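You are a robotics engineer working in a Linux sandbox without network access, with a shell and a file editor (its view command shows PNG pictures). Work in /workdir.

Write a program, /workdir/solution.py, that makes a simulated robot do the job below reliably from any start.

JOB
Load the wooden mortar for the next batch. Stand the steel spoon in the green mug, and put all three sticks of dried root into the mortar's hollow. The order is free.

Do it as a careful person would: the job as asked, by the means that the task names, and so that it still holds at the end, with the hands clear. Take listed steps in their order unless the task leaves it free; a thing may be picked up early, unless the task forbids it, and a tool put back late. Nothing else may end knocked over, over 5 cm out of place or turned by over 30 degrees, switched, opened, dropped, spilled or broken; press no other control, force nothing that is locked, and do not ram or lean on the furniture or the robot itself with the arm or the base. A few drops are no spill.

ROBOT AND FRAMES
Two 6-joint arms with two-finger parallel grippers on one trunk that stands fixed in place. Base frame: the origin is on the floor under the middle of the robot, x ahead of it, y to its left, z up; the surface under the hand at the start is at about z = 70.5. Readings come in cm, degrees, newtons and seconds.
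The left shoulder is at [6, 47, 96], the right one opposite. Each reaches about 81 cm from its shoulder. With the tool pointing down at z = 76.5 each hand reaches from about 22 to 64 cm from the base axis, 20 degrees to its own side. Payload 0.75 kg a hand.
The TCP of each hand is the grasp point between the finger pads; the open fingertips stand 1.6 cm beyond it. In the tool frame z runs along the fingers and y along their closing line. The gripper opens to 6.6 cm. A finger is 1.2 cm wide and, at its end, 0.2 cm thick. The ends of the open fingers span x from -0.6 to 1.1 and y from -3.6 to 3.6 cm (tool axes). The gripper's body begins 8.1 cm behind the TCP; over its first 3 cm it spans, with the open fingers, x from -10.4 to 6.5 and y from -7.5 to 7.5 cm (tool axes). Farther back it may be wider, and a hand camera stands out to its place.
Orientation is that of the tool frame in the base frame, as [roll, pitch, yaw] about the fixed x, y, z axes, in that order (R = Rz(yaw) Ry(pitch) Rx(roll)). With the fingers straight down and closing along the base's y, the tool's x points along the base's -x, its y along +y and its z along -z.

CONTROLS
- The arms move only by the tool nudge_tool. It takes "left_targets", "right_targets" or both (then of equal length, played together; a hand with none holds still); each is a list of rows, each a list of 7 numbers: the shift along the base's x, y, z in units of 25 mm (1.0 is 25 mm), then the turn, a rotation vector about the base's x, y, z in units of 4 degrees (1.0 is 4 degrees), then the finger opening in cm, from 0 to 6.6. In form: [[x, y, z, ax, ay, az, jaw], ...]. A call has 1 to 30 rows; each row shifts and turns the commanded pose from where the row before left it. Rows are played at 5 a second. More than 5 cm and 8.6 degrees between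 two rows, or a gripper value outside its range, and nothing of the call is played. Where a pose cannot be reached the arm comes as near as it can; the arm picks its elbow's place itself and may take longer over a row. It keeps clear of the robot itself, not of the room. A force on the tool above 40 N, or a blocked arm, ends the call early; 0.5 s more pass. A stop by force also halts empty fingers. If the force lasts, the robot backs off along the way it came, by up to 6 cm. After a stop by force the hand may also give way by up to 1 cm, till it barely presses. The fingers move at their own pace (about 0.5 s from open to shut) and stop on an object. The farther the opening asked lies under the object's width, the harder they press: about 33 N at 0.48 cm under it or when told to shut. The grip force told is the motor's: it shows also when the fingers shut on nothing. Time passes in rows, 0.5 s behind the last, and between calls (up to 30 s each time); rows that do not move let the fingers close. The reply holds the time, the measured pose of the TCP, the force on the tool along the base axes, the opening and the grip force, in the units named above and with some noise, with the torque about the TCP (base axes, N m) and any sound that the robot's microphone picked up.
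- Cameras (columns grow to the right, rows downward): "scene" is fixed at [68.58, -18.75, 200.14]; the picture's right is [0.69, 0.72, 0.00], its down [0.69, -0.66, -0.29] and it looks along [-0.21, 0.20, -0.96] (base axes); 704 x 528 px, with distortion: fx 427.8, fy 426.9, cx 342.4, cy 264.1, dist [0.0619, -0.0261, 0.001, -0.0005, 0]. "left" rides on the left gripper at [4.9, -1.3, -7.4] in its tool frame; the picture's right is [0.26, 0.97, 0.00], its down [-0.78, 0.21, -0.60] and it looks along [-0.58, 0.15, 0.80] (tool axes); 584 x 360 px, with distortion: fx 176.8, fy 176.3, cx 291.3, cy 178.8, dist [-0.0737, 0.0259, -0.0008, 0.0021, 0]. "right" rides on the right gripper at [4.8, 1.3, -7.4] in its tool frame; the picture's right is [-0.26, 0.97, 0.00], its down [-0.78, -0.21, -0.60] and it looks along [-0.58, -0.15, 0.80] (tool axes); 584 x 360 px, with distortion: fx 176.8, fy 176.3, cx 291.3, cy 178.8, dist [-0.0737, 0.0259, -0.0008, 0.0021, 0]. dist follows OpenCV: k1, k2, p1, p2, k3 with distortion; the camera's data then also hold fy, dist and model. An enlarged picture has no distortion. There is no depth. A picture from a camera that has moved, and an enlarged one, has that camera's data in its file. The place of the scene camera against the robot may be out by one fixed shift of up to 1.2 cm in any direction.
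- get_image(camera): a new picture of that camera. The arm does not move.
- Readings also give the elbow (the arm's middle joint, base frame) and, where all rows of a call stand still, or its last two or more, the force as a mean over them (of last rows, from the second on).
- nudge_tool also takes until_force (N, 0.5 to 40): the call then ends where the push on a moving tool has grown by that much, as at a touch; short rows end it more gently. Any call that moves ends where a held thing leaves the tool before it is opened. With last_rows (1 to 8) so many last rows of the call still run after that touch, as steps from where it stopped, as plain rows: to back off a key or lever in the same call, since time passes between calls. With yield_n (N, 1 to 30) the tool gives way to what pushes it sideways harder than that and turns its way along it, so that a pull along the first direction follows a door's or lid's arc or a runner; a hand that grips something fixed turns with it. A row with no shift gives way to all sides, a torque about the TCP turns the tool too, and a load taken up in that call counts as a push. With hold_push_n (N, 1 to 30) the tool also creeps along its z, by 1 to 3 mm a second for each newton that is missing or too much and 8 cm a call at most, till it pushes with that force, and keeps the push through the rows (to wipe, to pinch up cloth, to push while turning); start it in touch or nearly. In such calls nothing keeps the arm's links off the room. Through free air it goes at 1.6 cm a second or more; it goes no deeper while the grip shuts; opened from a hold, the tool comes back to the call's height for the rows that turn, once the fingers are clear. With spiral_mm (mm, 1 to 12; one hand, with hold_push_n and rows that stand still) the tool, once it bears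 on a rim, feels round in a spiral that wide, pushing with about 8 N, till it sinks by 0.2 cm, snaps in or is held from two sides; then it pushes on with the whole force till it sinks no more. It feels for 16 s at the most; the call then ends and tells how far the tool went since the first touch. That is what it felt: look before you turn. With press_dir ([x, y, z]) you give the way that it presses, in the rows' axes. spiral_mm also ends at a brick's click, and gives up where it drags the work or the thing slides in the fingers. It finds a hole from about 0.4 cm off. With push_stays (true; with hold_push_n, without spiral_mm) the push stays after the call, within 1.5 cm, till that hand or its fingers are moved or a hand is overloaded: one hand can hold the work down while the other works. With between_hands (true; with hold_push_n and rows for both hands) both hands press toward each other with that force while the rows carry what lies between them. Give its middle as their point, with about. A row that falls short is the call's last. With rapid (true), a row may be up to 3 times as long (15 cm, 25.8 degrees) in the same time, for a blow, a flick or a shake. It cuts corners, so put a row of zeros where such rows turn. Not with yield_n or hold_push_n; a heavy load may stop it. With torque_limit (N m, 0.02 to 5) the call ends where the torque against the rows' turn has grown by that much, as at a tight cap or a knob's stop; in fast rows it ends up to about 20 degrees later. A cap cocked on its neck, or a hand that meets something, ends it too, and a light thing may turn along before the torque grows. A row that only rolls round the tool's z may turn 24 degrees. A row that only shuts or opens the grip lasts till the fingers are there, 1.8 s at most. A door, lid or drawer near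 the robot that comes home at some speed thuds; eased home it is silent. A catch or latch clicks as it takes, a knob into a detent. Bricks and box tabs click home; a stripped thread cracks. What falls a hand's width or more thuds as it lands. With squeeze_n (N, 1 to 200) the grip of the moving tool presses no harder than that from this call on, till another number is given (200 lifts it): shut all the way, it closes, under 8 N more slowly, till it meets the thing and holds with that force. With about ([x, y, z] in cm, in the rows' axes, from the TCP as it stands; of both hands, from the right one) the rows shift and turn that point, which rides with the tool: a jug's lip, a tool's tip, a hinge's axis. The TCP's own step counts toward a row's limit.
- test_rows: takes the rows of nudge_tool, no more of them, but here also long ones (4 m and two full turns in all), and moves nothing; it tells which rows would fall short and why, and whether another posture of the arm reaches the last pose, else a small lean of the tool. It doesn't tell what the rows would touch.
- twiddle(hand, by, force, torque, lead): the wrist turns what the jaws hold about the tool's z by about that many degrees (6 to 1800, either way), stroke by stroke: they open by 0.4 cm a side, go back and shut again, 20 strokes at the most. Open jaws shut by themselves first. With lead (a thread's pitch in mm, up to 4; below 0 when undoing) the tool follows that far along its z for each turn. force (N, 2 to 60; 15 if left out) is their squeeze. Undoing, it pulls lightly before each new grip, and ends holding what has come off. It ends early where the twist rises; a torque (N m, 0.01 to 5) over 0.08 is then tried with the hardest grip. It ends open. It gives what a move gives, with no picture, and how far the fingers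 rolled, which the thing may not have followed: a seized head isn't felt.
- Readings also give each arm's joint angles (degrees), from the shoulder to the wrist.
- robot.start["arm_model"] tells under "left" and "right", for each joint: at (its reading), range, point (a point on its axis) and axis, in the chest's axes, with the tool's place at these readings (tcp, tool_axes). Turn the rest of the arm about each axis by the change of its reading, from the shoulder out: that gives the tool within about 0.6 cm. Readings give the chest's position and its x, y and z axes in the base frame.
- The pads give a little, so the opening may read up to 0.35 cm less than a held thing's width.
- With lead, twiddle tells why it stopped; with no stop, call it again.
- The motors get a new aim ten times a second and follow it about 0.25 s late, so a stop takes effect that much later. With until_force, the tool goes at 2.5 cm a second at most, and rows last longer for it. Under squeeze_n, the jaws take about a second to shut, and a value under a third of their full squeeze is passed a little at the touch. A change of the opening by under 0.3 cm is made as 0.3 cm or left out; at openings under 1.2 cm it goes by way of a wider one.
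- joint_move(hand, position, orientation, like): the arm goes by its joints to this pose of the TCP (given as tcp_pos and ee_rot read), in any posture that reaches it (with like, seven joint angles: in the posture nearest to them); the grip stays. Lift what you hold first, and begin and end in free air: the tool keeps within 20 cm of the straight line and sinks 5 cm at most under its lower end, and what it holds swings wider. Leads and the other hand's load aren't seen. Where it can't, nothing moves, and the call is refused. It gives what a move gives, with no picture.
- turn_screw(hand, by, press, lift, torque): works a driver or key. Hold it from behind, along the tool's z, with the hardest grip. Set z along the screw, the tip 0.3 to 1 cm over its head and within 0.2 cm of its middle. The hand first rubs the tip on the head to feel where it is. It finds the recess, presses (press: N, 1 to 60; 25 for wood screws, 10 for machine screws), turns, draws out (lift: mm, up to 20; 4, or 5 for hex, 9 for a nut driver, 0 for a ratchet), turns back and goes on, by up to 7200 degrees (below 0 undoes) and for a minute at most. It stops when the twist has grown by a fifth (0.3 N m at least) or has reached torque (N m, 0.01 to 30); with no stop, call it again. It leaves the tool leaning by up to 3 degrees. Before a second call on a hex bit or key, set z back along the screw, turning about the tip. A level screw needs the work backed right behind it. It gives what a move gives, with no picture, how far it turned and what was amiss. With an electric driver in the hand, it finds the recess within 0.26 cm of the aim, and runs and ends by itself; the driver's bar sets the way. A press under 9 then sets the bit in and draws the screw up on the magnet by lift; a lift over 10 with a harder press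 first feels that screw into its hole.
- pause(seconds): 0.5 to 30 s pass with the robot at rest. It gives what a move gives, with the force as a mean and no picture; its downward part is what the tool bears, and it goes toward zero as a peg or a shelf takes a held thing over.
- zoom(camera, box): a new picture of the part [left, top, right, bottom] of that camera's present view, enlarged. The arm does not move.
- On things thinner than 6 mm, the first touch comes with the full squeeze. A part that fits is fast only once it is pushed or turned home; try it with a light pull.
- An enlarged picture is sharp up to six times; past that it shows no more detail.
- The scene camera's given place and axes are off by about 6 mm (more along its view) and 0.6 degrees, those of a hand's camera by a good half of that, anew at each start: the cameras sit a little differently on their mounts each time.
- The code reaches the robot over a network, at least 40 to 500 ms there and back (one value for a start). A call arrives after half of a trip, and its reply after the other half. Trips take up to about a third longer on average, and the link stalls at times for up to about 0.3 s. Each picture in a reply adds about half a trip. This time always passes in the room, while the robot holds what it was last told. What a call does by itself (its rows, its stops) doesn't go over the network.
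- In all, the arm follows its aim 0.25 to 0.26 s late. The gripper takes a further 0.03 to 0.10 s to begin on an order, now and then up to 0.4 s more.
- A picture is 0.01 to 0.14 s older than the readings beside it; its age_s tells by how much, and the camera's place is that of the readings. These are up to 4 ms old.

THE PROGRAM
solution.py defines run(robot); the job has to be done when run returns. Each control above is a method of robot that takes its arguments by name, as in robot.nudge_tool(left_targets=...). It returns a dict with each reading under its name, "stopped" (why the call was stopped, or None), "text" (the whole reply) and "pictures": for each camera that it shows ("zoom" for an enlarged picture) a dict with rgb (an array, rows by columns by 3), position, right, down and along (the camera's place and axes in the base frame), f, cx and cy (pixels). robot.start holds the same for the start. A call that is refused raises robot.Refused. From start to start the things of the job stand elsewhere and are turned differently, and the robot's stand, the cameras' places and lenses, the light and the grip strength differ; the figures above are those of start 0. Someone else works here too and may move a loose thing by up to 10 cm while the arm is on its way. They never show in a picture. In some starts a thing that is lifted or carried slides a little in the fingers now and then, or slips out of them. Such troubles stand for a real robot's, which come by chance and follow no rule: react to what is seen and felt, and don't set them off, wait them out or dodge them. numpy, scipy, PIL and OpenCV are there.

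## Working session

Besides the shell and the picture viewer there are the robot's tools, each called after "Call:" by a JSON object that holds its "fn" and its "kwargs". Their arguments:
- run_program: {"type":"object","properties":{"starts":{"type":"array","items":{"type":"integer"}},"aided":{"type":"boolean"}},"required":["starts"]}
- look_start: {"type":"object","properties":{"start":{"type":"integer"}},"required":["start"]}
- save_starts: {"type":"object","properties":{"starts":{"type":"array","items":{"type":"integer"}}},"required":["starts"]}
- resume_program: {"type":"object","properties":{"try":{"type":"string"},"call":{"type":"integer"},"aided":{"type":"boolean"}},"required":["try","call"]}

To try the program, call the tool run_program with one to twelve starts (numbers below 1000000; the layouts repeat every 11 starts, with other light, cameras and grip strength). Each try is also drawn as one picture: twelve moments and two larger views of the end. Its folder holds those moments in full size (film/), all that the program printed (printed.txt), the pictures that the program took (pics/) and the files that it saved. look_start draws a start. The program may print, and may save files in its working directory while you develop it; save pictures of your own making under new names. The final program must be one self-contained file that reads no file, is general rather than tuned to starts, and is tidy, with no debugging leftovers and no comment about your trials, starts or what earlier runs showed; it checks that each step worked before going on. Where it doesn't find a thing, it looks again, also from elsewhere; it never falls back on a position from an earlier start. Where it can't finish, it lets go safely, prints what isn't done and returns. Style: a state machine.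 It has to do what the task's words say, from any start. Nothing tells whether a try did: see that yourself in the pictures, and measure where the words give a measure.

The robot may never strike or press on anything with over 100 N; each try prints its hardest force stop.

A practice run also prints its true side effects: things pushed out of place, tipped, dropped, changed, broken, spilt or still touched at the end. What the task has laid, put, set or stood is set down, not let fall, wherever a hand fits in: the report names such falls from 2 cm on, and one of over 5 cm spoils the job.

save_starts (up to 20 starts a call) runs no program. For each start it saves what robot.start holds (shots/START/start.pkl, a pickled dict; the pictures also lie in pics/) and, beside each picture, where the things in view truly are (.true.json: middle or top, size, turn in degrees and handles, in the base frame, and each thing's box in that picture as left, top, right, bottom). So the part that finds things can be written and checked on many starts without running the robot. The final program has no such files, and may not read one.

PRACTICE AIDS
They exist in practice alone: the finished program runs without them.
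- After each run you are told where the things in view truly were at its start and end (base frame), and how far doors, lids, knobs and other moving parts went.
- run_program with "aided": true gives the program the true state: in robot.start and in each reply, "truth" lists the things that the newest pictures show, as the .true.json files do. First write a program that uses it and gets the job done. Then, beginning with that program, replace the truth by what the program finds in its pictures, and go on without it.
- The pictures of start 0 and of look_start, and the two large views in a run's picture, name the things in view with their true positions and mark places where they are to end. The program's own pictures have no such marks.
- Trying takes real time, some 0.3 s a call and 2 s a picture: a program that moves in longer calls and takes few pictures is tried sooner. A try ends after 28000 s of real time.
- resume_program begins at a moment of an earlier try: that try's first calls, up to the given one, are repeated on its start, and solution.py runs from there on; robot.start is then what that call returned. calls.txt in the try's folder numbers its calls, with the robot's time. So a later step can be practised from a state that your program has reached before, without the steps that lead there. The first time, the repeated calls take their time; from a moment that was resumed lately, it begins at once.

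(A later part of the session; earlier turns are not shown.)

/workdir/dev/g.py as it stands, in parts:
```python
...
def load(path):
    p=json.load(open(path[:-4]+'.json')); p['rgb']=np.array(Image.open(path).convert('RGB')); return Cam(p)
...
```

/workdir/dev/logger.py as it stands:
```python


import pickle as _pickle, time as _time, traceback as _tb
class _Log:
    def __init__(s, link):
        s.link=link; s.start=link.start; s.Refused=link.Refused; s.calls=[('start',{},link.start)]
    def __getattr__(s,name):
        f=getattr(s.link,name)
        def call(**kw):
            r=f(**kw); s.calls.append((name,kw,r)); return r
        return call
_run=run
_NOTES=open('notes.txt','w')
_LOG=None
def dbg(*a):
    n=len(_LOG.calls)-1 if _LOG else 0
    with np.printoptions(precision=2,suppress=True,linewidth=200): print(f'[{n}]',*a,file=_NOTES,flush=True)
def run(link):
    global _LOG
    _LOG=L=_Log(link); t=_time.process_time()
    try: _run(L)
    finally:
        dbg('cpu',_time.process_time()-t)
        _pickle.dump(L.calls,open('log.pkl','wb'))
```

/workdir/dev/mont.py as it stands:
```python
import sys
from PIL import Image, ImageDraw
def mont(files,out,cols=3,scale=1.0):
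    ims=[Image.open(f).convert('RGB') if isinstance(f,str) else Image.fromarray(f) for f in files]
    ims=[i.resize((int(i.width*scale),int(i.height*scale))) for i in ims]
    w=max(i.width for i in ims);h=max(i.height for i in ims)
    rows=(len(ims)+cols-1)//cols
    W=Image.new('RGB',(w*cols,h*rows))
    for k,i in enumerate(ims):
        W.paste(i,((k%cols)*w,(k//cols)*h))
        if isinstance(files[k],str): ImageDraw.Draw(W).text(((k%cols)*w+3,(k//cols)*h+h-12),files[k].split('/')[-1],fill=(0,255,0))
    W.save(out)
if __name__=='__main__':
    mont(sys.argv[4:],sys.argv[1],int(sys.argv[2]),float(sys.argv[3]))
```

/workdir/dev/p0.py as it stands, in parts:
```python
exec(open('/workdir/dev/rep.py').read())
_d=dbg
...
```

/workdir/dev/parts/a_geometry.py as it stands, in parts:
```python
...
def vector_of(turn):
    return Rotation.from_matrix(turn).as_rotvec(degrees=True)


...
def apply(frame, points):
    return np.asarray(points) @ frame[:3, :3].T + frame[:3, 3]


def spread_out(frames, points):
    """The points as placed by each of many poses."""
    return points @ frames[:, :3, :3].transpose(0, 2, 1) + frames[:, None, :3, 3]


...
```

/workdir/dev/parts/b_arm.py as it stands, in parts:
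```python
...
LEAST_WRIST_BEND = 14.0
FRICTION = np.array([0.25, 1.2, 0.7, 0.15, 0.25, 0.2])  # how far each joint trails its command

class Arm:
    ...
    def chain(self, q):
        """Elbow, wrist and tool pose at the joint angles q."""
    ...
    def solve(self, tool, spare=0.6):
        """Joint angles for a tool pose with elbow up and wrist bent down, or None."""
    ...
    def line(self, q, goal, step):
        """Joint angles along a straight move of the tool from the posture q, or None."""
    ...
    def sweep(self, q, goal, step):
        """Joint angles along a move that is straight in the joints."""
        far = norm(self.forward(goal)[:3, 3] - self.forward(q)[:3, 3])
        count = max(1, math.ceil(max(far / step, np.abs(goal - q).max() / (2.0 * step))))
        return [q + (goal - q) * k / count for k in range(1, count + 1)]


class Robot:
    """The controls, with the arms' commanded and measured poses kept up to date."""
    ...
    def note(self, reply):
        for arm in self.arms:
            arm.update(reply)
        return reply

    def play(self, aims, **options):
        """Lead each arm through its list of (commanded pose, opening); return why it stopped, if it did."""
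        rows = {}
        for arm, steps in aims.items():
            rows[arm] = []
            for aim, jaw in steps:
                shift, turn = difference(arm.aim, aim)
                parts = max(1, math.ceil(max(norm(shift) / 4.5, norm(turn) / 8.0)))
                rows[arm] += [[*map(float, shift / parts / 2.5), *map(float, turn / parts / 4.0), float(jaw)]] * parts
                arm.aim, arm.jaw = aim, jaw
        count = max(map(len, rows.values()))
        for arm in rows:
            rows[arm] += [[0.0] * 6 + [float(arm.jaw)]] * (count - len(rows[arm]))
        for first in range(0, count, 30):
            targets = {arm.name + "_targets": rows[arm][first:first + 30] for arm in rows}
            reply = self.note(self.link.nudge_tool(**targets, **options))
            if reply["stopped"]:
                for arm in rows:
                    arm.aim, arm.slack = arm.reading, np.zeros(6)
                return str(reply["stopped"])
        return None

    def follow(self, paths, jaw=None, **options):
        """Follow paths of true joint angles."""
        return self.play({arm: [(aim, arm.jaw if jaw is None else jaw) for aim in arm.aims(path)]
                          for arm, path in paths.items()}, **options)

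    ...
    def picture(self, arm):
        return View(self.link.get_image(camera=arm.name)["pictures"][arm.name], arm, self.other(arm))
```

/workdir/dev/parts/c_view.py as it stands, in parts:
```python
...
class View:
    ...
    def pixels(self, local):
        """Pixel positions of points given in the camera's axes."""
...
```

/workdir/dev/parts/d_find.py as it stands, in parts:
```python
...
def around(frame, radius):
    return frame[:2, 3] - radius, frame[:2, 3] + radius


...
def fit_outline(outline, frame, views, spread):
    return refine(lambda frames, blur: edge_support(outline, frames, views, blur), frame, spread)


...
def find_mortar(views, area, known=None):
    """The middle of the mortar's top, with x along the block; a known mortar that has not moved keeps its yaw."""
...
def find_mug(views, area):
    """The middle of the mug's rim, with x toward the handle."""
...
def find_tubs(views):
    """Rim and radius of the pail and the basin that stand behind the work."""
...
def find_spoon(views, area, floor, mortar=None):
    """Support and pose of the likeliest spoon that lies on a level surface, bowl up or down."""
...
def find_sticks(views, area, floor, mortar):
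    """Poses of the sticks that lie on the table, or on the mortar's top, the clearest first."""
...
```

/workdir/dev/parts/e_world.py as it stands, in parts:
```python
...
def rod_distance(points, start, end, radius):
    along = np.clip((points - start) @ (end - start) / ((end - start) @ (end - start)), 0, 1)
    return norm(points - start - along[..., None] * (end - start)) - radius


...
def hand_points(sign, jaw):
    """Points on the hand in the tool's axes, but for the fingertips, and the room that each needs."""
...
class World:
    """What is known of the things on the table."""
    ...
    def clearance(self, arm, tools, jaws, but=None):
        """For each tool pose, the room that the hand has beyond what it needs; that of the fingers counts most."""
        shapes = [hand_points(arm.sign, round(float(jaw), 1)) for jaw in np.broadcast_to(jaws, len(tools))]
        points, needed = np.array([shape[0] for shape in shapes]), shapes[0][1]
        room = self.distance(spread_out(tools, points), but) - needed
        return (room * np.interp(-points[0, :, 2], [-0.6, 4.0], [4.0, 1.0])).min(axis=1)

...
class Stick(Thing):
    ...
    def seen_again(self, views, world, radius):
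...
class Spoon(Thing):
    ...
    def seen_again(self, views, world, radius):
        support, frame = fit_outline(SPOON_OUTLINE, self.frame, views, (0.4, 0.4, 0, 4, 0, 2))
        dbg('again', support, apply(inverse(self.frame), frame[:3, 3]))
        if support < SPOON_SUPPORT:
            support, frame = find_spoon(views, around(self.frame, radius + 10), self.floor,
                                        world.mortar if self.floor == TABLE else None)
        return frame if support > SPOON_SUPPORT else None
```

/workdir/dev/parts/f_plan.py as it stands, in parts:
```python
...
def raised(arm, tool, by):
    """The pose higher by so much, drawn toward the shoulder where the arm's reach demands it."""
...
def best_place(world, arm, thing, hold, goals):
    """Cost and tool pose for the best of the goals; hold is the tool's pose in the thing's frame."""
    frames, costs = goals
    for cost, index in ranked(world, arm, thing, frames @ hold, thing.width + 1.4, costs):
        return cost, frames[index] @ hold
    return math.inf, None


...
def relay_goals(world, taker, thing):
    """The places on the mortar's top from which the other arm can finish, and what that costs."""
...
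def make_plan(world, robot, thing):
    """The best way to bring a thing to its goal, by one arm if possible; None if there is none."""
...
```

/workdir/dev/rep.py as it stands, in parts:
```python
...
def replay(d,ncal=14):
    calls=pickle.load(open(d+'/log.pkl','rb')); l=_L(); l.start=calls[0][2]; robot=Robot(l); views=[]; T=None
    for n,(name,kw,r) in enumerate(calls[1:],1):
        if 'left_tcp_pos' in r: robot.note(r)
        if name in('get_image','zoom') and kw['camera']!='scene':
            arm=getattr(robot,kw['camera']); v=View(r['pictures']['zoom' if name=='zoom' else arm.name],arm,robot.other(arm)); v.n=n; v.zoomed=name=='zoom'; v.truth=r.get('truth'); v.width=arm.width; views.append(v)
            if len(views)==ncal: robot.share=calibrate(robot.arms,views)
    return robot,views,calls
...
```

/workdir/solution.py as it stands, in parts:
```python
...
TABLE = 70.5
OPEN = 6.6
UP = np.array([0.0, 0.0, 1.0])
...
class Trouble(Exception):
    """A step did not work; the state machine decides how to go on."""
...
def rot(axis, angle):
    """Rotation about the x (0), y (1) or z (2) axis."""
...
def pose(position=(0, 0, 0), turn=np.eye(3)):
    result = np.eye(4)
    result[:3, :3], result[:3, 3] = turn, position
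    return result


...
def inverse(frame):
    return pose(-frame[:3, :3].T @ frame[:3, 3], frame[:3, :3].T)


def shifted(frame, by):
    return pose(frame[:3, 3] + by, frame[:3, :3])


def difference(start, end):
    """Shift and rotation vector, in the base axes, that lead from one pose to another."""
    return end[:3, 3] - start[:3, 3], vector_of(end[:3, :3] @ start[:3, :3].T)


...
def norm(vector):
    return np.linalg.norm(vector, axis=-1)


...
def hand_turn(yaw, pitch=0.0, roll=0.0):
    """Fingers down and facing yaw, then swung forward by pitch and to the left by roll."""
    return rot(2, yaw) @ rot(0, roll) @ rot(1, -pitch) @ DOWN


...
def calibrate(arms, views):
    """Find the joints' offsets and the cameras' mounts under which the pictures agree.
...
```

```bash
cd /workdir && cat > dev/parts/g_move.py <<'E'


# ------------------------------------------------------------------------------------- moving

class Mover:
    """Moves the arms around the things that the world knows of."""

    def __init__(self, robot, world):
        self.robot, self.world = robot, world

    def room(self, arm, tools):
        """Room left by the hand and its load at each of the poses."""
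        thing, hold = arm.load or (None, None)
        room = self.world.clearance(arm, tools, max(arm.jaw, arm.width), thing)
        if thing:
            carried = spread_out(tools @ inverse(hold), thing.points)
            room = np.minimum(room, self.world.distance(carried, thing).min(axis=1))
        other = self.robot.other(arm)
        elbow, wrist, tool = other.chain(other.q)
        hand = spread_out(tools, hand_points(arm.sign, OPEN)[0])
        apart = np.minimum(rod_distance(hand, elbow, wrist, 6.0), rod_distance(hand, wrist, tool[:3, 3], 8.0))
        return np.minimum(room, apart.min(axis=1))

    def route(self, arm, goal, step):
        """Joint angles along a way to the goal: straight if there is room, else over the things."""
        for height in (0, 86, 89, 93, 98, 104, 112):
            corners = [raised(arm, tool, max(0.0, height - tool[2, 3])) for tool in (arm.tool, goal)]
            corners[0] = arm.tool if height <= arm.tool[2, 3] else corners[0]
            if any(corner is None for corner in corners):
                continue
            up = [arm.q] if height <= arm.tool[2, 3] else arm.line(arm.q, corners[0], min(step, 2.0))
            down = arm.line(arm.solve(corners[1]), goal, min(step, 2.0))
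            if not up or not down:
                continue
            for over in (arm.line(up[-1], corners[1], step), arm.sweep(up[-1], arm.solve(corners[1]), step)):
                if over:
                    tools = np.array([arm.forward(q) for q in [up[-1], *over]])
                    room = self.room(arm, tools)
                    wanted = [max(room[end], 0.0 if height else -9.0) - 0.2 + 0.2 * norm(tools[:, :3, 3] - tools[end, :3, 3])
                              for end in (0, -1)]
                    if (room >= np.minimum(np.minimum(*wanted), 2.0)).all():
                        return up + over + down
        raise Trouble(f"the {arm.name} arm finds no free way")

    def run(self, arm, path, jaw=None, **options):
        stopped = self.robot.follow({arm: path}, jaw, **options)
        if stopped:
            raise Trouble(stopped)

    def travel(self, arm, goal, jaw=None):
        self.run(arm, self.route(arm, goal, 2.5 if arm.load else 4.0), jaw)
        dbg('travel', arm.name, *difference(arm.tool, goal))

    def straight(self, arm, goal, step=1.0, jaw=None, **options):
        path = arm.line(arm.q, goal, step) if goal is not None else None
        if path is None:
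            raise Trouble(f"the {arm.name} arm cannot move on in a straight line")
        self.run(arm, path, jaw, **options)
        dbg('straight', arm.name, *difference(arm.tool, goal), 'F', arm.force)

    def settle(self, arm, goal, tolerance):
        """Take out what friction has left of the way; returns how far off the tool still is."""
        for _ in range(3):
            if norm(difference(arm.tool, goal)[0]) < tolerance:
                break
            self.straight(arm, goal)
        return norm(difference(arm.tool, goal)[0])

    def grip(self, arm, jaw):
        stopped = self.robot.play({arm: [(arm.aim, jaw)] * 3})
        if stopped:
            raise Trouble(stopped)

    def viewpoint(self, arm, point, turns, bearings, distances):
        """A free pose from which the camera sees the point, at one of the bearings (sideways, forward) from its fingers."""
        eye = np.array([4.85, 1.3 * arm.sign, -7.4])
        for distance, turn, (sideways, forward) in itertools.product(distances, turns, bearings):
            sight = rot(0, sideways) @ rot(1, -forward) @ UP
            tool = pose(point - turn @ (eye + distance * sight), turn)
            if arm.solve(tool) is not None and self.room(arm, tool[None])[0] > 1.5:
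                return tool
        return None
E
cat > dev/parts/h_job.py <<'E'


# ---------------------------------------------------------------------------------------- job

WORK_AREA = np.array([18.0, -74.0]), np.array([84.0, 64.0])
# Places from which the hands look over the table, left and right together: x, y, z, yaw, pitch.
SURVEY = (((36, 42, 106, 0, 0), (38, -46, 108, 0, 0)),
          ((32, 16, 110, 0, 0), (42, -38, 98, -20, 15)),
          ((46, 12, 104, 0, 14), (34, -36, 104, 70, 10)),
          ((36, 2, 103, -40, 20), (44, -36, 108, 0, -5)),
          ((42, 32, 108, 10, 25), (30, -18, 110, 0, 0)),
          ((40, 32, 97, -80, 0), (48, -16, 106, 10, 16)),
          ((36, 34, 95, 0, 0), (36, -4, 105, 40, 12)))


def station(place):
    return pose(place[:3], hand_turn(*place[3:]))


class Job:
    """The state machine: each state does one step, checks it and returns the next state."""

    def __init__(self, link):
        self.robot, self.world = Robot(link), World()
        self.mover = Mover(self.robot, self.world)
        self.thing = self.plan = None
        self.calibrated = False
        self.troubles = 0

    def run(self):
        state = self.survey
        while state:
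            try:
                dbg('==', state.__name__)
                state = state()
            except Trouble as trouble:
                print(f"{state.__name__}: {trouble}")
                return

    def park(self, arm):
        home = station(SURVEY[0][self.robot.arms.index(arm)])
        if norm(difference(arm.tool, home)[0]) > 3:
            self.mover.travel(arm, home, OPEN)

    def tour(self, places):
        views = []
        for pair in places:
            paths = {arm: arm.sweep(arm.q, arm.solve(station(place)), 4.0) for arm, place in zip(self.robot.arms, pair)}
            stopped = self.robot.follow(paths, OPEN)
            if stopped:
                raise Trouble(stopped)
            views += [self.robot.picture(arm) for arm in self.robot.arms]
        return views

    def survey(self):
        world = self.world
        if self.calibrated:
            for arm in self.robot.arms:
                self.park(arm)
            self.tour(SURVEY)
            return None
        views = self.tour(SURVEY)
        dbg('share', calibrate(self.robot.arms, views))
        self.calibrated = True
        world.mortar, world.mug, world.tubs = find_mortar(views, WORK_AREA), find_mug(views, WORK_AREA), find_tubs(views)
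        world.spoon = Spoon(find_spoon(views, around(world.mortar, 30), MORTAR_TOP)[1], MORTAR_TOP)
        world.sticks = [Stick(frame, TABLE) for frame in find_sticks(views, WORK_AREA, TABLE, world.mortar)]
        return self.choose

    def choose(self):
        world = self.world
        things = [world.spoon] if world.spoon else sorted(world.sticks, key=lambda stick: (-stick.floor, -norm(stick.frame[:2, 3] - world.mortar[:2, 3])))
        for self.thing in things:
            self.plan = make_plan(world, self.robot, self.thing)
            if self.plan:
                dbg('plan', self.thing.name, self.thing.frame[:3, 3], self.plan.arm.name, self.plan.relay, self.plan.cost, self.plan.grip.tool[:3, 2:].T)
                return self.approach
        return self.survey

    def entry(self):
        return self.thing.entry(self.thing.level @ self.plan.grip.tool, self.plan.grip.jaw)

    def look_again(self, radius):
        """Find the thing anew from where the hand is; tells whether it is still where it was."""
        frame = self.thing.seen_again([self.robot.picture(self.plan.arm)], self.world, radius)
        if frame is None:
            raise Trouble(f"the {self.thing.name} is no longer where it was")
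        shift, turn = difference(self.thing.frame, frame)
        dbg('seen', shift, turn)
        self.thing.frame = frame
        return norm(shift) < 1.5 and abs(turn[2]) < 12

    def approach(self):
        arm, entry = self.plan.arm, self.entry()
        self.park(self.robot.other(arm))
        lookout = self.mover.viewpoint(arm, self.thing.frame[:3, 3], [entry[:3, :3]], [(0, 12), (0, 20), (15, 12), (-15, 12), (30, 12), (-30, 12)], (18, 21, 24, 28))
        self.mover.travel(arm, raised(arm, entry, 9.0) if lookout is None else lookout, OPEN)
        return self.grasp if self.look_again(12) else self.choose

    def grasp(self):
        arm, thing, grip, mover = self.plan.arm, self.thing, self.plan.grip, self.mover
        mover.travel(arm, raised(arm, self.entry(), 4.0), OPEN)
        if not self.look_again(4):
            return self.choose
        entry, tool = self.entry(), thing.level @ grip.tool
        mover.straight(arm, raised(arm, entry, 2.2), jaw=grip.jaw)
        mover.settle(arm, raised(arm, entry, 2.2), 0.5)
        mover.straight(arm, entry, 0.6, until_force=25)
        mover.settle(arm, entry, 0.4)
        if entry[2, 3] > tool[2, 3] + 0.1:
            mover.straight(arm, tool, 0.2, jaw=thing.width + 0.4)
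        mover.grip(arm, 0.0)
        dbg('width', arm.width, arm.force, difference(arm.tool, tool)[0])
        if not thing.widths[0] < arm.width < thing.widths[1]:
            raise Trouble(f"the fingers have missed the {thing.name}")
        hold = inverse(thing.frame) @ shifted(arm.tool, tool[:3, 1] * (tool[:3, 1] @ (tool - arm.tool)[:3, 3]))
        arm.load = thing, hold
        mover.straight(arm, raised(arm, arm.tool, 4.0))
        return self.carry

    def check_hold(self):
        dbg('held', self.plan.arm.width)
        if not self.thing.widths[0] < self.plan.arm.width < self.thing.widths[1]:
            raise Trouble(f"the {self.thing.name} has left the fingers")

    def target(self):
        arm, world = self.plan.arm, self.world
        goals = relay_goals(world, self.robot.other(arm), self.thing) if self.plan.relay else self.thing.goals(world)
        cost, tool = best_place(world, arm, self.thing, arm.load[1], goals)
        if tool is None:
            raise Trouble(f"there is no way to set the {self.thing.name} down")
        dbg('target', cost, tool[:3, 2:].T)
        return tool

    def carry(self):
        arm, world = self.plan.arm, self.world
        self.check_hold()
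        tool = self.target()
        to_mug = self.thing is world.spoon and not self.plan.relay
        site = world.mug if to_mug else world.mortar
        lookout = self.mover.viewpoint(arm, site[:3, 3], [tool[:3, :3]], [(28, 8), (-28, 8)] if to_mug else [(0, 8), (0, 0), (20, 8), (-20, 8)], (19, 22, 25, 28, 32))
        self.mover.travel(arm, lookout)
        self.check_hold()
        view = self.robot.picture(arm)
        if to_mug:
            support, frame = fit_outline(SPOON_OUTLINE, arm.tool @ inverse(arm.load[1]), [view], (0.4, 0.15, 0.3, 6, 4, 1.5))
            dbg('in hand', support, *difference(np.eye(4), arm.load[1] @ inverse(arm.tool) @ frame))
            if support > SPOON_SUPPORT:
                arm.load = self.thing, inverse(frame) @ arm.tool
            found = find_mug([view], around(site, 18))
            dbg('mug moved', *difference(site, found))
            world.mug = pose(found[:3, 3], site[:3, :3])
        else:
            found = find_mortar([view], around(site, 24), site)
            if found is not None:
                dbg('mortar moved', *difference(site, found))
                world.mortar = found
        return self.place

    def place(self):
        arm, thing, world, mover = self.plan.arm, self.thing, self.world, self.mover
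        tool = self.target()
        to_mug = thing is world.spoon and not self.plan.relay
        above = 10.5 if to_mug else 4.0
        mover.travel(arm, raised(arm, tool, above))
        mover.settle(arm, raised(arm, tool, above), 0.4)
        self.check_hold()
        if to_mug:
            self.robot.picture(arm)
            mover.straight(arm, raised(arm, tool, 6.0), 0.8, until_force=25)
        mover.straight(arm, raised(arm, tool, 2.0), 0.8, until_force=25)
        mover.straight(arm, tool, 0.5, until_force=25)
        self.robot.picture(arm)
        frame = tool @ inverse(arm.load[1])
        mover.grip(arm, arm.width + (2.4 if to_mug else 1.4))
        arm.load = None
        if to_mug:
            mover.straight(arm, shifted(arm.tool, -5.0 * arm.tool[:3, 2]))
            mover.straight(arm, raised(arm, arm.tool, 7.0), 2.0, OPEN)
            world.spoon, world.standing = None, True
        else:
            mover.straight(arm, raised(arm, tool, 3.5))
            mover.straight(arm, raised(arm, tool, 9.0), 2.0, OPEN)
            thing.frame, thing.floor = frame, MORTAR_TOP
            if not self.plan.relay:
                world.sticks.remove(thing)
                world.laid.append(thing)
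        self.robot.picture(arm)
        return self.choose


def run(robot):
    Job(robot).run()
E
sed -i 's/^FRICTION = np.array(\[0.25, 1.2, 0.7, 0.15, 0.25, 0.2\])/FRICTION = np.array([0.12, 0.9, 0.35, 0.1, 0.15, 0.1])/' dev/parts/b_arm.py
cat > build.sh <<'E'
#!/bin/bash
cd /workdir; cat dev/parts/*.py dev/logger.py > solution.py; python3 -m py_compile solution.py && wc -l solution.py
E
chmod +x build.sh; ./build.sh
```

```text
1262 solution.py
```

Call:
{"fn": "run_program", "kwargs": {"starts": [34,35]}}

```text
start 34: the program ran to its end; ended at 49 s after 30 calls; force stops 0; side effects: mortar is still touched; spoon is still touched; picture: runs/007_start34/film.png
truly, at the start (base frame, cm): steel spoon middle [43.3, -22.1, 83.8], turned -133.0 degrees; mug middle [38.7, -42.8, 75.2], turned -103.0 degrees; phone stand middle [83.9, 78.5, 89.5], turned -5.0 degrees; stick of dried root middle [37.6, 25.9, 71.6], turned 129.0 degrees; wooden mortar middle [42.9, -8.7, 76.7], turned -133.0 degrees; stick of dried root middle [47.3, 28.2, 71.7], turned 61.0 degrees; stick of dried root middle [39.3, 36.9, 71.6], turned -179.0 degrees
truly, at the end (base frame, cm): steel spoon middle [43.5, -22.1, 84.5], turned -124.0 degrees; mug middle [38.7, -42.8, 75.2], turned -103.0 degrees; phone stand middle [83.9, 78.5, 89.5], turned -5.0 degrees; stick of dried root middle [37.6, 25.9, 71.6], turned 129.0 degrees; wooden mortar middle [42.9, -8.7, 76.7], turned -133.0 degrees; stick of dried root middle [47.3, 28.2, 71.7], turned 61.0 degrees; stick of dried root middle [39.3, 36.9, 71.6], turned -179.0 degrees; flat brush middle [63.5, -42.5, 71.3], turned -62.0 degrees; blue pail middle [68.3, 45.3, 80.4], turned -90.0 degrees; bristles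 of the flat brush middle [69.0, -53.0, 71.3], turned to 1.3 degrees (shut -45.0, open 45.0); lilac basin middle [85.5, -33.5, 75.6], turned -90.0 degrees
truly, parts that move: bristles of the flat brush turns from -45 (shut) to 45 (open) degrees: 1.3 at the start, 1.3 to 1.3 on the way, 1.3 at the end
grasp: the fingers have missed the spoon

start 35: the program ran to its end; ended at 122 s after 63 calls; force stops 0; side effects: brush bristles is still touched; picture: runs/007_start35/film.png
truly, at the start (base frame, cm): steel spoon middle [33.5, -1.2, 83.8], turned 179.0 degrees; mug middle [41.6, -32.3, 75.2], turned 52.0 degrees; phone stand middle [78.2, 72.7, 89.5], turned -19.0 degrees; stick of dried root middle [32.5, 36.8, 71.6], turned 175.0 degrees; wooden mortar middle [43.1, 8.1, 76.7], turned 179.0 degrees; stick of dried root middle [35.8, 25.3, 71.7], turned -168.0 degrees; stick of dried root middle [44.0, 47.2, 71.6], turned 86.0 degrees; blue pail middle [63.3, 45.3, 80.4], turned -90.0 degrees
truly, at the end (base frame, cm): steel spoon middle [39.9, -31.0, 78.8], turned -68.0 degrees; mug middle [41.6, -32.3, 75.2], turned 52.0 degrees; phone stand middle [78.2, 72.7, 89.5], turned -19.0 degrees; stick of dried root middle [32.5, 36.8, 71.6], turned 175.0 degrees; wooden mortar middle [43.1, 8.1, 76.7], turned 179.0 degrees; stick of dried root middle [35.8, 25.3, 71.7], turned -168.0 degrees; stick of dried root middle [44.0, 47.2, 71.6], turned 86.0 degrees; flat brush middle [58.6, -42.6, 71.4], turned -62.0 degrees; bristles of the flat brush middle [64.2, -53.0, 71.2], turned to 2.2 degrees (shut -45.0, open 45.0); lilac basin middle [80.5, -33.5, 75.6], turned -90.0 degrees; blue pail middle [63.3, 45.3, 80.4], turned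 -90.0 degrees; long-handled dustpan middle [70.3, -82.2, 76.2], turned -143.0 degrees
truly, parts that move: bristles of the flat brush turns from -45 (shut) to 45 (open) degrees: 1.3 at the start, 1.3 to 2.2 on the way, 2.2 at the end
grasp: stopped in row 4 (right hand): the force on the tool changed by as much as was asked; the commanded pose now lies on the row's line, as far along as the tool got
```

```bash
cd /workdir && cat runs/007_start34/notes.txt runs/007_start35/notes.txt; wc -l dev/parts/*
```

```text
[0] == survey
[21] share 0.9760239760239761
[21] hollow 0.750813752318912 [42.27 -9.3  82.7 ]
[21] mug 0.7080885395349925 [ 38.03 -41.44  80.15] 23.831881738375444
[21] spoon 83.0 [0.63 0.58 0.23 0.25]
[21] stick 70.5 0.85678631067276 [47.  27.6] 59.99999999999999
[21] stick 70.5 0.8288456201553345 [39.4 36.4] 0.0
[21] stick 70.5 0.7569916248321533 [37.4 25.4] 128.0
[21] == choose
[21] plan spoon [ 42.44 -22.6   84.05] right False 0.5932745781182742 [[ 0.44 -0.   -0.9 ]
 [-2.24  0.    0.48]]
[21] == approach
[22] travel left [-0.19  0.08 -0.14] [ 0.23  0.68 -0.53]
[23] travel right [ 0.23  0.19 -0.28] [-0.12 -0.15  0.82]
[24] again 0.7503310609112582 [0.16 0.09 0.  ]
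[24] seen [-0.05 -0.17  0.01] [-5.15 -5.19  0.41]
[24] == grasp
[25] travel right [0.19 0.18 0.71] [ 0.28 -0.89 -0.17]
[26] again 0.7903109138099295 [0.03 0.02 0.  ]
[26] seen [-0.01 -0.04  0.  ] [-3.2  -3.22  0.27]
[27] straight right [-0.03 -0.02 -0.54] [-0.05  0.35  0.02] F [8.  5.8 3.7]
[28] straight right [-0.01 -0.01 -0.23] [-0.19  0.48 -0.09] F [4.9 4.7 6.2]
[29] straight right [ 0.07  0.03 -0.11] [-0.16 -0.06  0.15] F [5.7 4.3 7.6]
[30] width 0.15 [4.3 2.6 8.4] [ 0.04  0.07 -0.1 ]
[30] cpu 8.645373332
[0] == survey
[21] share 0.9793454083253893
[21] hollow 0.7505074267812074 [43.53  7.91 82.67]
[21] mug 0.7888245939466095 [ 40.78 -33.97  79.87] 39.5693506986759
[21] spoon 83.0 [0.72 0.6  0.51 0.45]
[21] stick 70.5 0.757255494594574 [33.  36.4] 176.0
[21] stick 70.5 0.6525958776473999 [ 62.  -49.4] 28.0
[21] stick 70.5 0.6395208239555359 [44.6 47. ] 84.0
[21] == choose
[21] plan spoon [33.81 -1.4  83.92] right False 0.9318197641216746 [[ 0.17 -0.   -0.98]
 [-2.11  0.    0.6 ]]
[21] == approach
[22] travel left [-0.07 -0.05 -0.12] [ 0.24  0.2  -0.17]
[23] travel right [-0.03  0.37 -0.19] [0.12 0.96 0.09]
[24] again 0.8152930123994768 [0.03 0.07 0.  ]
[24] seen [-0.03 -0.07  0.01] [-2.83  0.14  0.37]
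[24] == grasp
[25] travel right [ 0.25 -0.03  0.12] [0.03 0.29 0.42]
[26] again 0.8086498817869721 [-0.07 -0.02  0.  ]
[26] seen [ 0.07  0.02 -0.  ] [-1.46  0.11  0.36]
[27] straight right [ 0.02  0.09 -0.07] [-0.2  -0.25  0.11] F [3.9 5.9 5.3]
[28] straight right [-0.12  0.03 -0.3 ] [ 0.1  -0.07 -0.49] F [ 8.8  8.1 13. ]
[29] width 0.75 [3.1 2.5 9. ] [-0.1  -0.05 -0.32]
[30] straight right [0.07 0.12 1.33] [ 1.1  -0.43  0.29] F [-0.8  0.6 -8.8]
[30] == carry
[30] held 0.75
[30] target 0.2829286350511065 [[ -0.38   0.8   -0.46]
 [ 40.71 -32.28  82.81]]
[31] travel right [ 0.27 -0.44 -1.76] [-1.62 -1.99 -1.31]
[31] held 0.72
[32] in hand 0.45532324367727506 [ 0.42  0.07 -0.22] [0.57 6.73 2.13]
[32] mug 0.8701462144298329 [ 40.91 -33.71  80.  ] 53.541044563945015
[32] mug moved [0.13 0.26 0.  ] [  0.    0.  173.1]
[32] == place
[32] target 0.2823669953138366 [[ -0.38   0.8   -0.46]
 [ 40.84 -32.01  82.81]]
[33] travel right [-0.27  0.22  0.41] [ 0.57 -0.06 -0.06]
[34] straight right [-0.1   0.02  0.26] [ 0.1  -0.23  0.03] F [16.4 -1.2 -5.9]
[34] held 0.75
[36] straight right [ 0.1  -0.12 -0.48] [-0.05  0.7  -0.17] F [ 3.8 -0.4  4.8]
[37] straight right [ 0.26 -0.    0.08] [-0.07 -0.31 -0.28] F [-12.7   0.8   4.9]
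[38] straight right [-0.02  0.07 -0.02] [ 0.05 -0.3   0.15] F [-13.2   0.6   5.9]
[41] straight right [ 0.08 -0.11  0.32] [ 0.02 -0.73  0.44] F [-3.3  1.3 -9.1]
[42] straight right [-0.11  0.22  0.06] [ 0.29  0.02 -0.17] F [-1.7  0.7 -8.7]
[43] == choose
[43] plan stick of root [ 62.   -49.4   71.65] right False 3.2529672512378767 [[ 0.24  0.17 -0.96]
 [-0.26 -0.18  1.04]]
[43] == approach
[44] travel right [ 0.26 -0.24  0.25] [-1.31  1.27  0.59]
[45] stick 70.5 0.5853913426399231 [ 58.4 -42.6] 116.00000000000001
[45] stick 70.5 0.580967366695404 [ 61.8 -48.8] 44.0
[45] stick 70.5 0.13344284892082214 [ 61.8 -49.4] 172.0
[45] seen [-0.2  0.6  0. ] [ 0.  0. 16.]
[45] == choose
[45] plan stick of root [ 61.8  -48.8   71.65] right False 3.2805659903096784 [[ 0.24  0.17 -0.96]
 [-0.26 -0.18  1.04]]
[45] == approach
[46] travel right [0.1  0.01 0.06] [-0.2  -0.7   0.37]
[47] stick 70.5 0.5709865093231201 [ 58.4 -42.6] 116.00000000000001
[47] stick 70.5 0.5880249738693237 [ 61.8 -49.6] 28.0
[47] stick 70.5 0.19502592086791992 [ 61.  -46.6] 28.0
[47] seen [ 0.  -0.8  0. ] [  0.   0. -16.]
[47] == choose
[47] plan stick of root [ 61.8  -49.6   71.65] right False 3.253751692017503 [[ 0.24  0.17 -0.96]
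 [-0.26 -0.18  1.04]]
[47] == approach
[48] travel right [ 0.11 -0.07  0.78] [-0.   -0.25 -0.36]
[49] stick 70.5 0.5680181980133057 [ 58.4 -42.6] 116.00000000000001
[49] stick 70.5 0.5604593753814697 [ 61.6 -48.8] 44.0
[49] stick 70.5 0.14577102661132812 [ 61.6 -49.4] 172.0
[49] seen [-0.2  0.8  0. ] [ 0.  0. 16.]
[49] == choose
[49] plan stick of root [ 61.6  -48.8   71.65] right False 3.280980418990622 [[ 0.24  0.17 -0.96]
 [-0.26 -0.18  1.04]]
[49] == approach
[50] travel right [-0.12  0.15 -0.68] [-0.05  0.39  0.18]
[51] stick 70.5 0.6005933880805969 [ 58.4 -42.6] 116.00000000000001
[51] stick 70.5 0.6212294101715088 [ 61.8 -49.6] 28.0
[51] stick 70.5 0.15514548122882843 [ 61.4 -46.6] 28.0
[51] seen [ 0.2 -0.8  0. ] [  0.   0. -16.]
[51] == choose
[51] plan stick of root [ 61.8  -49.6   71.65] right False 3.253751692017501 [[ 0.24  0.17 -0.96]
 [-0.26 -0.18  1.04]]
[51] == approach
[52] travel right [ 0.17 -0.1   0.62] [ 0.08 -0.2  -0.14]
[53] stick 70.5 0.6036614179611206 [ 58.2 -42.6] 116.00000000000001
[53] stick 70.5 0.6027764678001404 [ 61.8 -49.6] 28.0
[53] stick 70.5 0.14539840817451477 [ 61.6 -45.8] 28.0
[53] seen [0. 0. 0.] [0. 0. 0.]
[53] == grasp
[54] travel right [-0.1  -0.01 -0.9 ] [ 0.15  0.88 -0.2 ]
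[55] stick 70.5 0.5776624083518982 [ 57.8 -41.4] 116.00000000000001
[55] stick 70.5 0.5237153768539429 [ 61.4 -48.4] 48.00000000000001
[55] stick 70.5 0.16408291459083557 [ 61.6 -48.8] 160.0
[55] seen [-0.4  1.2  0. ] [ 0.  0. 20.]
[55] == choose
[55] plan stick of root [ 61.4  -48.4   71.65] right False 3.2874295000846936 [[ 0.24  0.17 -0.96]
 [-0.26 -0.18  1.04]]
[55] == approach
[56] travel right [-0.2  -0.02  0.23] [-0.15 -0.63  0.38]
[57] stick 70.5 0.5672905445098877 [ 58.4 -42.6] 116.00000000000001
[57] stick 70.5 0.5929022431373596 [ 62.  -49.4] 28.0
[57] stick 70.5 0.18150323629379272 [ 61.  -46.8] 36.0
[57] seen [ 0.6 -1.   0. ] [  0.   0. -20.]
[57] == choose
[57] plan stick of root [ 62.   -49.4   71.65] right False 3.2529672512378696 [[ 0.24  0.17 -0.96]
 [-0.26 -0.18  1.04]]
[57] == approach
[58] travel right [ 0.18 -0.05  0.71] [-0.17 -0.32 -0.09]
[59] stick 70.5 0.59842848777771 [ 58.2 -42.6] 116.00000000000001
[59] stick 70.5 0.6079766750335693 [ 61.8 -49.6] 28.0
[59] stick 70.5 0.14049795269966125 [ 61.8 -46. ] 32.0
[59] seen [-0.2 -0.2  0. ] [0. 0. 0.]
[59] == grasp
[60] travel right [ 0.04  0.14 -0.85] [ 0.19  0.8  -0.02]
[61] stick 70.5 0.5824615955352783 [ 57.8 -41.4] 116.00000000000001
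[61] stick 70.5 0.49742239713668823 [ 62.  -49.8] 20.0
[61] stick 70.5 0.40392252802848816 [ 61.  -46.6] 20.0
[61] seen [ 0.2 -0.2  0. ] [ 0.  0. -8.]
[62] straight right [-0.   -0.03 -0.15] [ 0.24  0.27 -0.14] F [ 5.7 -0.7  5. ]
[63] cpu 23.825429645
   92 dev/parts/a_geometry.py
  156 dev/parts/b_arm.py
  149 dev/parts/c_view.py
  272 dev/parts/d_find.py
  208 dev/parts/e_world.py
   86 dev/parts/f_plan.py
   82 dev/parts/g_move.py
  193 dev/parts/h_job.py
 1238 total
```

View /workdir/runs/007_start35/film.png

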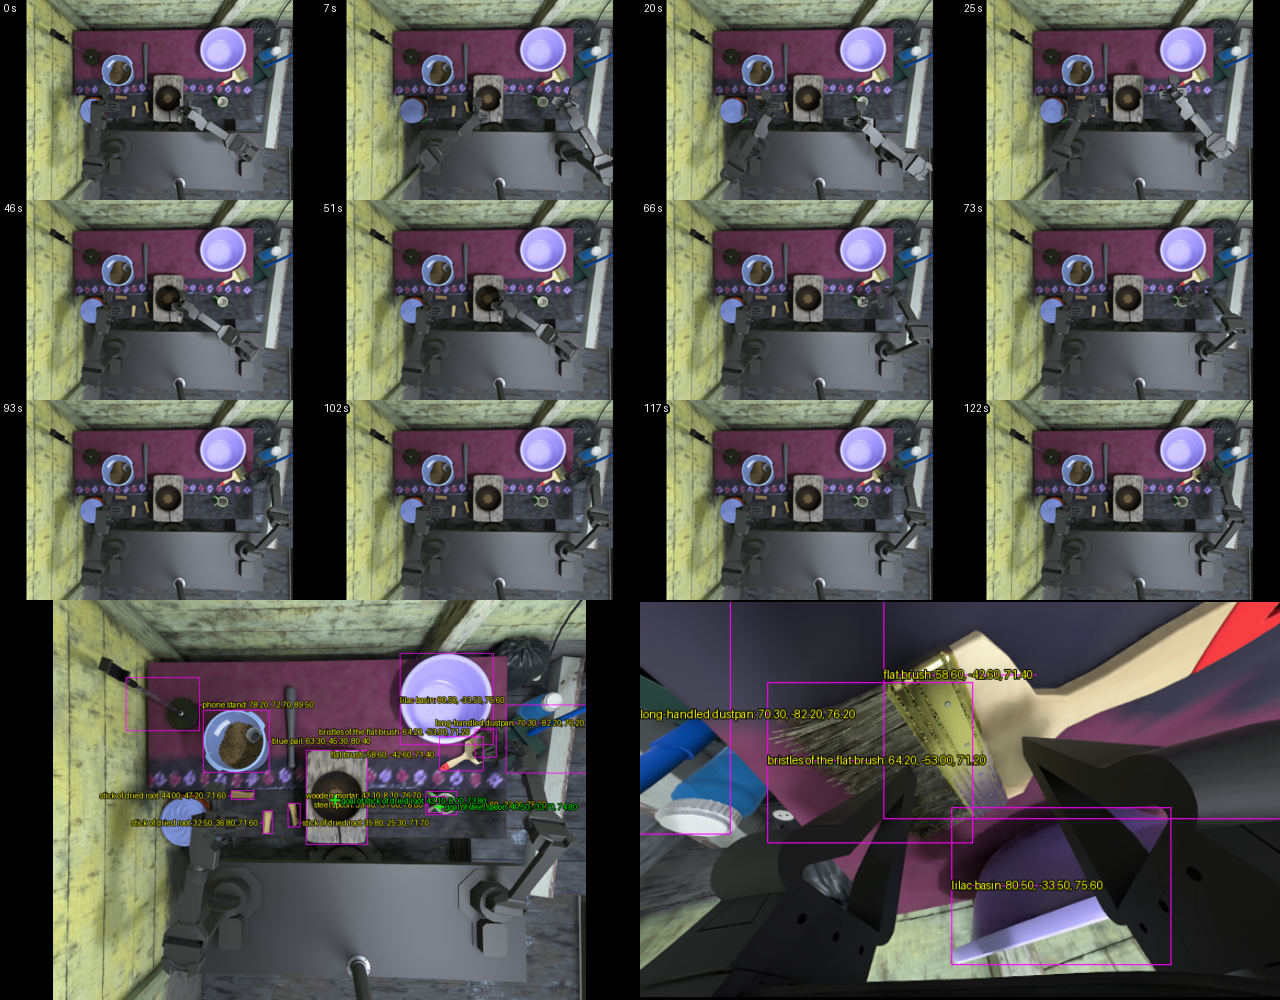

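```bash
cd /workdir && ls runs/007_start35/pics | grep png | tr '\n' ' '; ls runs/007_start34/film; python3 dev/mont.py v/m2.png 3 0.9 $(ls runs/007_start34/pics/*right.png | tail -2) $(ls runs/007_start35/pics/*right.png | sed -n 9,15p)
```

```text
000_left.png 000_right.png 000_scene.png 002_left.png 003_right.png 006_left.png 007_right.png 009_left.png 010_right.png 013_left.png 014_right.png 017_left.png 018_right.png 020_left.png 022_right.png 024_left.png 025_right.png 029_right.png 032_right.png 040_right.png 043_right.png 048_right.png 053_right.png 056_right.png 058_right.png 061_right.png 063_right.png 066_right.png 068_right.png 071_right.png 073_right.png 076_right.png 00_0s.png
01_6s.png
02_6s.png
03_11s.png
04_18s.png
05_18s.png
06_23s.png
07_23s.png
08_38s.png
09_45s.png
10_45s.png
11_49s.png
```

View /workdir/v/m2.png

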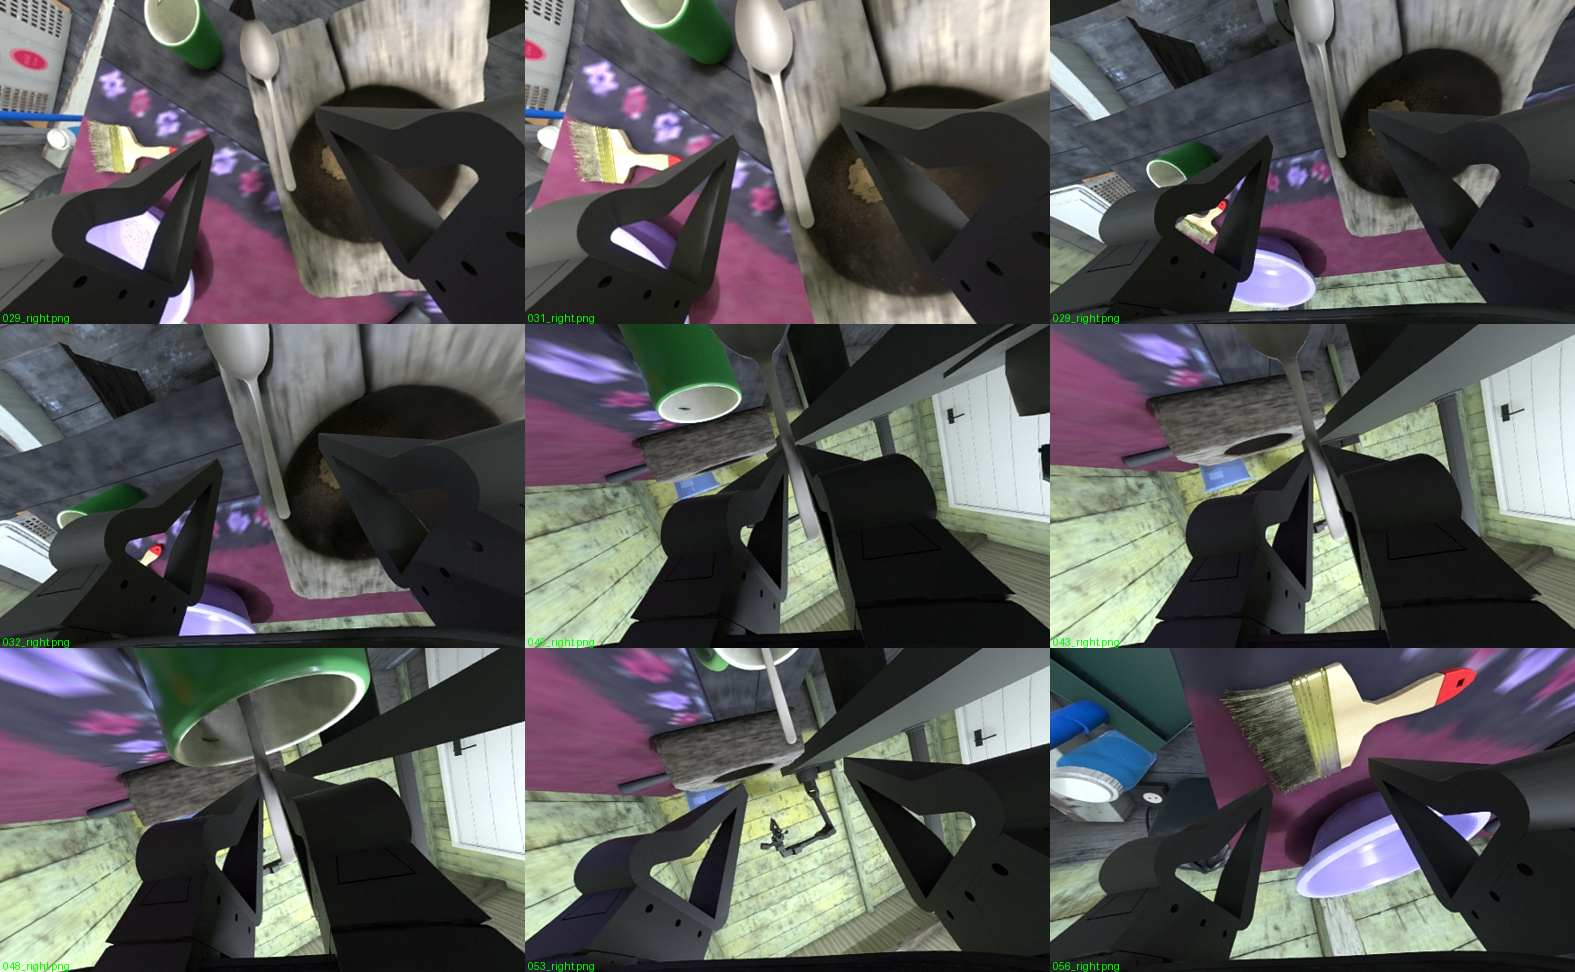

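```bash
cd /workdir && python3 -c "
from PIL import Image
i=Image.open('runs/007_start34/film.png'); i.crop((0,600,1280,1000)).save('v/m1.png')"
```

```text
(no output)
```

View /workdir/v/m1.png

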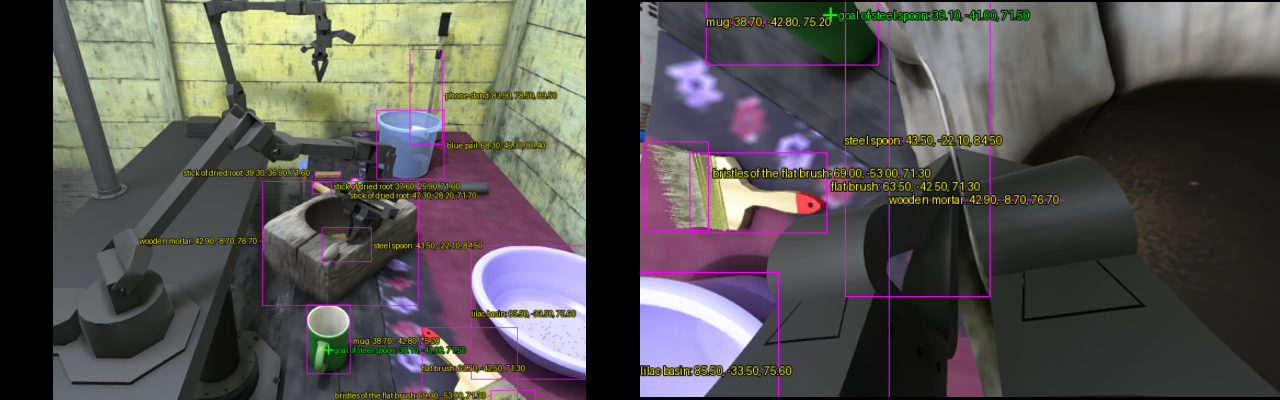

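```bash
cd /workdir && cat > /tmp/a.py <<'E'
exec(open('/workdir/dev/rep.py').read())
ims=[]
for d in ['runs/007_start34','runs/007_start35','runs/006_start22','runs/006_start25']:
    r,vs,c=replay(d); a=r.right; dbg(d,a.mount[:3,3],vector_of(a.mount[:3,:3]))
    V=[v for v in vs[:14] if v.arm is a]; v=V[0]
    im=np.max([x.rgb for x in V],0); k=5; x0,y0=170,90
    im=cv2.resize((255*(im[y0:y0+120,x0:x0+230]/255.)**.5).astype(np.uint8),None,fx=3.3,fy=3.3,interpolation=cv2.INTER_CUBIC); k=3.3
    # tool in camera
    calls=c; rep=[x[2] for x in c if x[0]=='nudge_tool'][0]; r.note(rep)
    for col,M in(((255,0,0),inverse(a.mount)@inverse(v.reading)@a.reading),((0,255,255),inverse(v.reading)@a.reading)):
      for side in(-1,1):
        for L in ([[.55,0,1.6],[-.55,0,1.6],[-2,.5,-3.6]],[[.55,0,1.6],[2,.5,-3.6]],[[.55,0,1.6],[.55,.25,1.6],[2,2.1,-3.6]]):
            p=v.pixels(apply(M,(np.array(L)+[0,a.width/2,0])*[1,side,1]))
            cv2.polylines(im,[((p-[x0,y0]+.5)*k*16).astype(np.int32)],False,col,1,cv2.LINE_AA,4)
    ims.append(im)
mont(ims,'v/m1.png',2,1)
E
python3 /tmp/a.py
```

```text
runs/007_start34 [0.01 0.27 0.3 ] [0.19 0.09 0.07]
runs/007_start35 [-0.23  0.31 -0.08] [-0.3  -0.32 -0.15]
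runs/006_start22 [-0.03 -0.05 -0.01] [ 0.38 -0.09 -0.1 ]
runs/006_start25 [ 0.07  0.05 -0.01] [-0.14 -0.21 -0.16]
```

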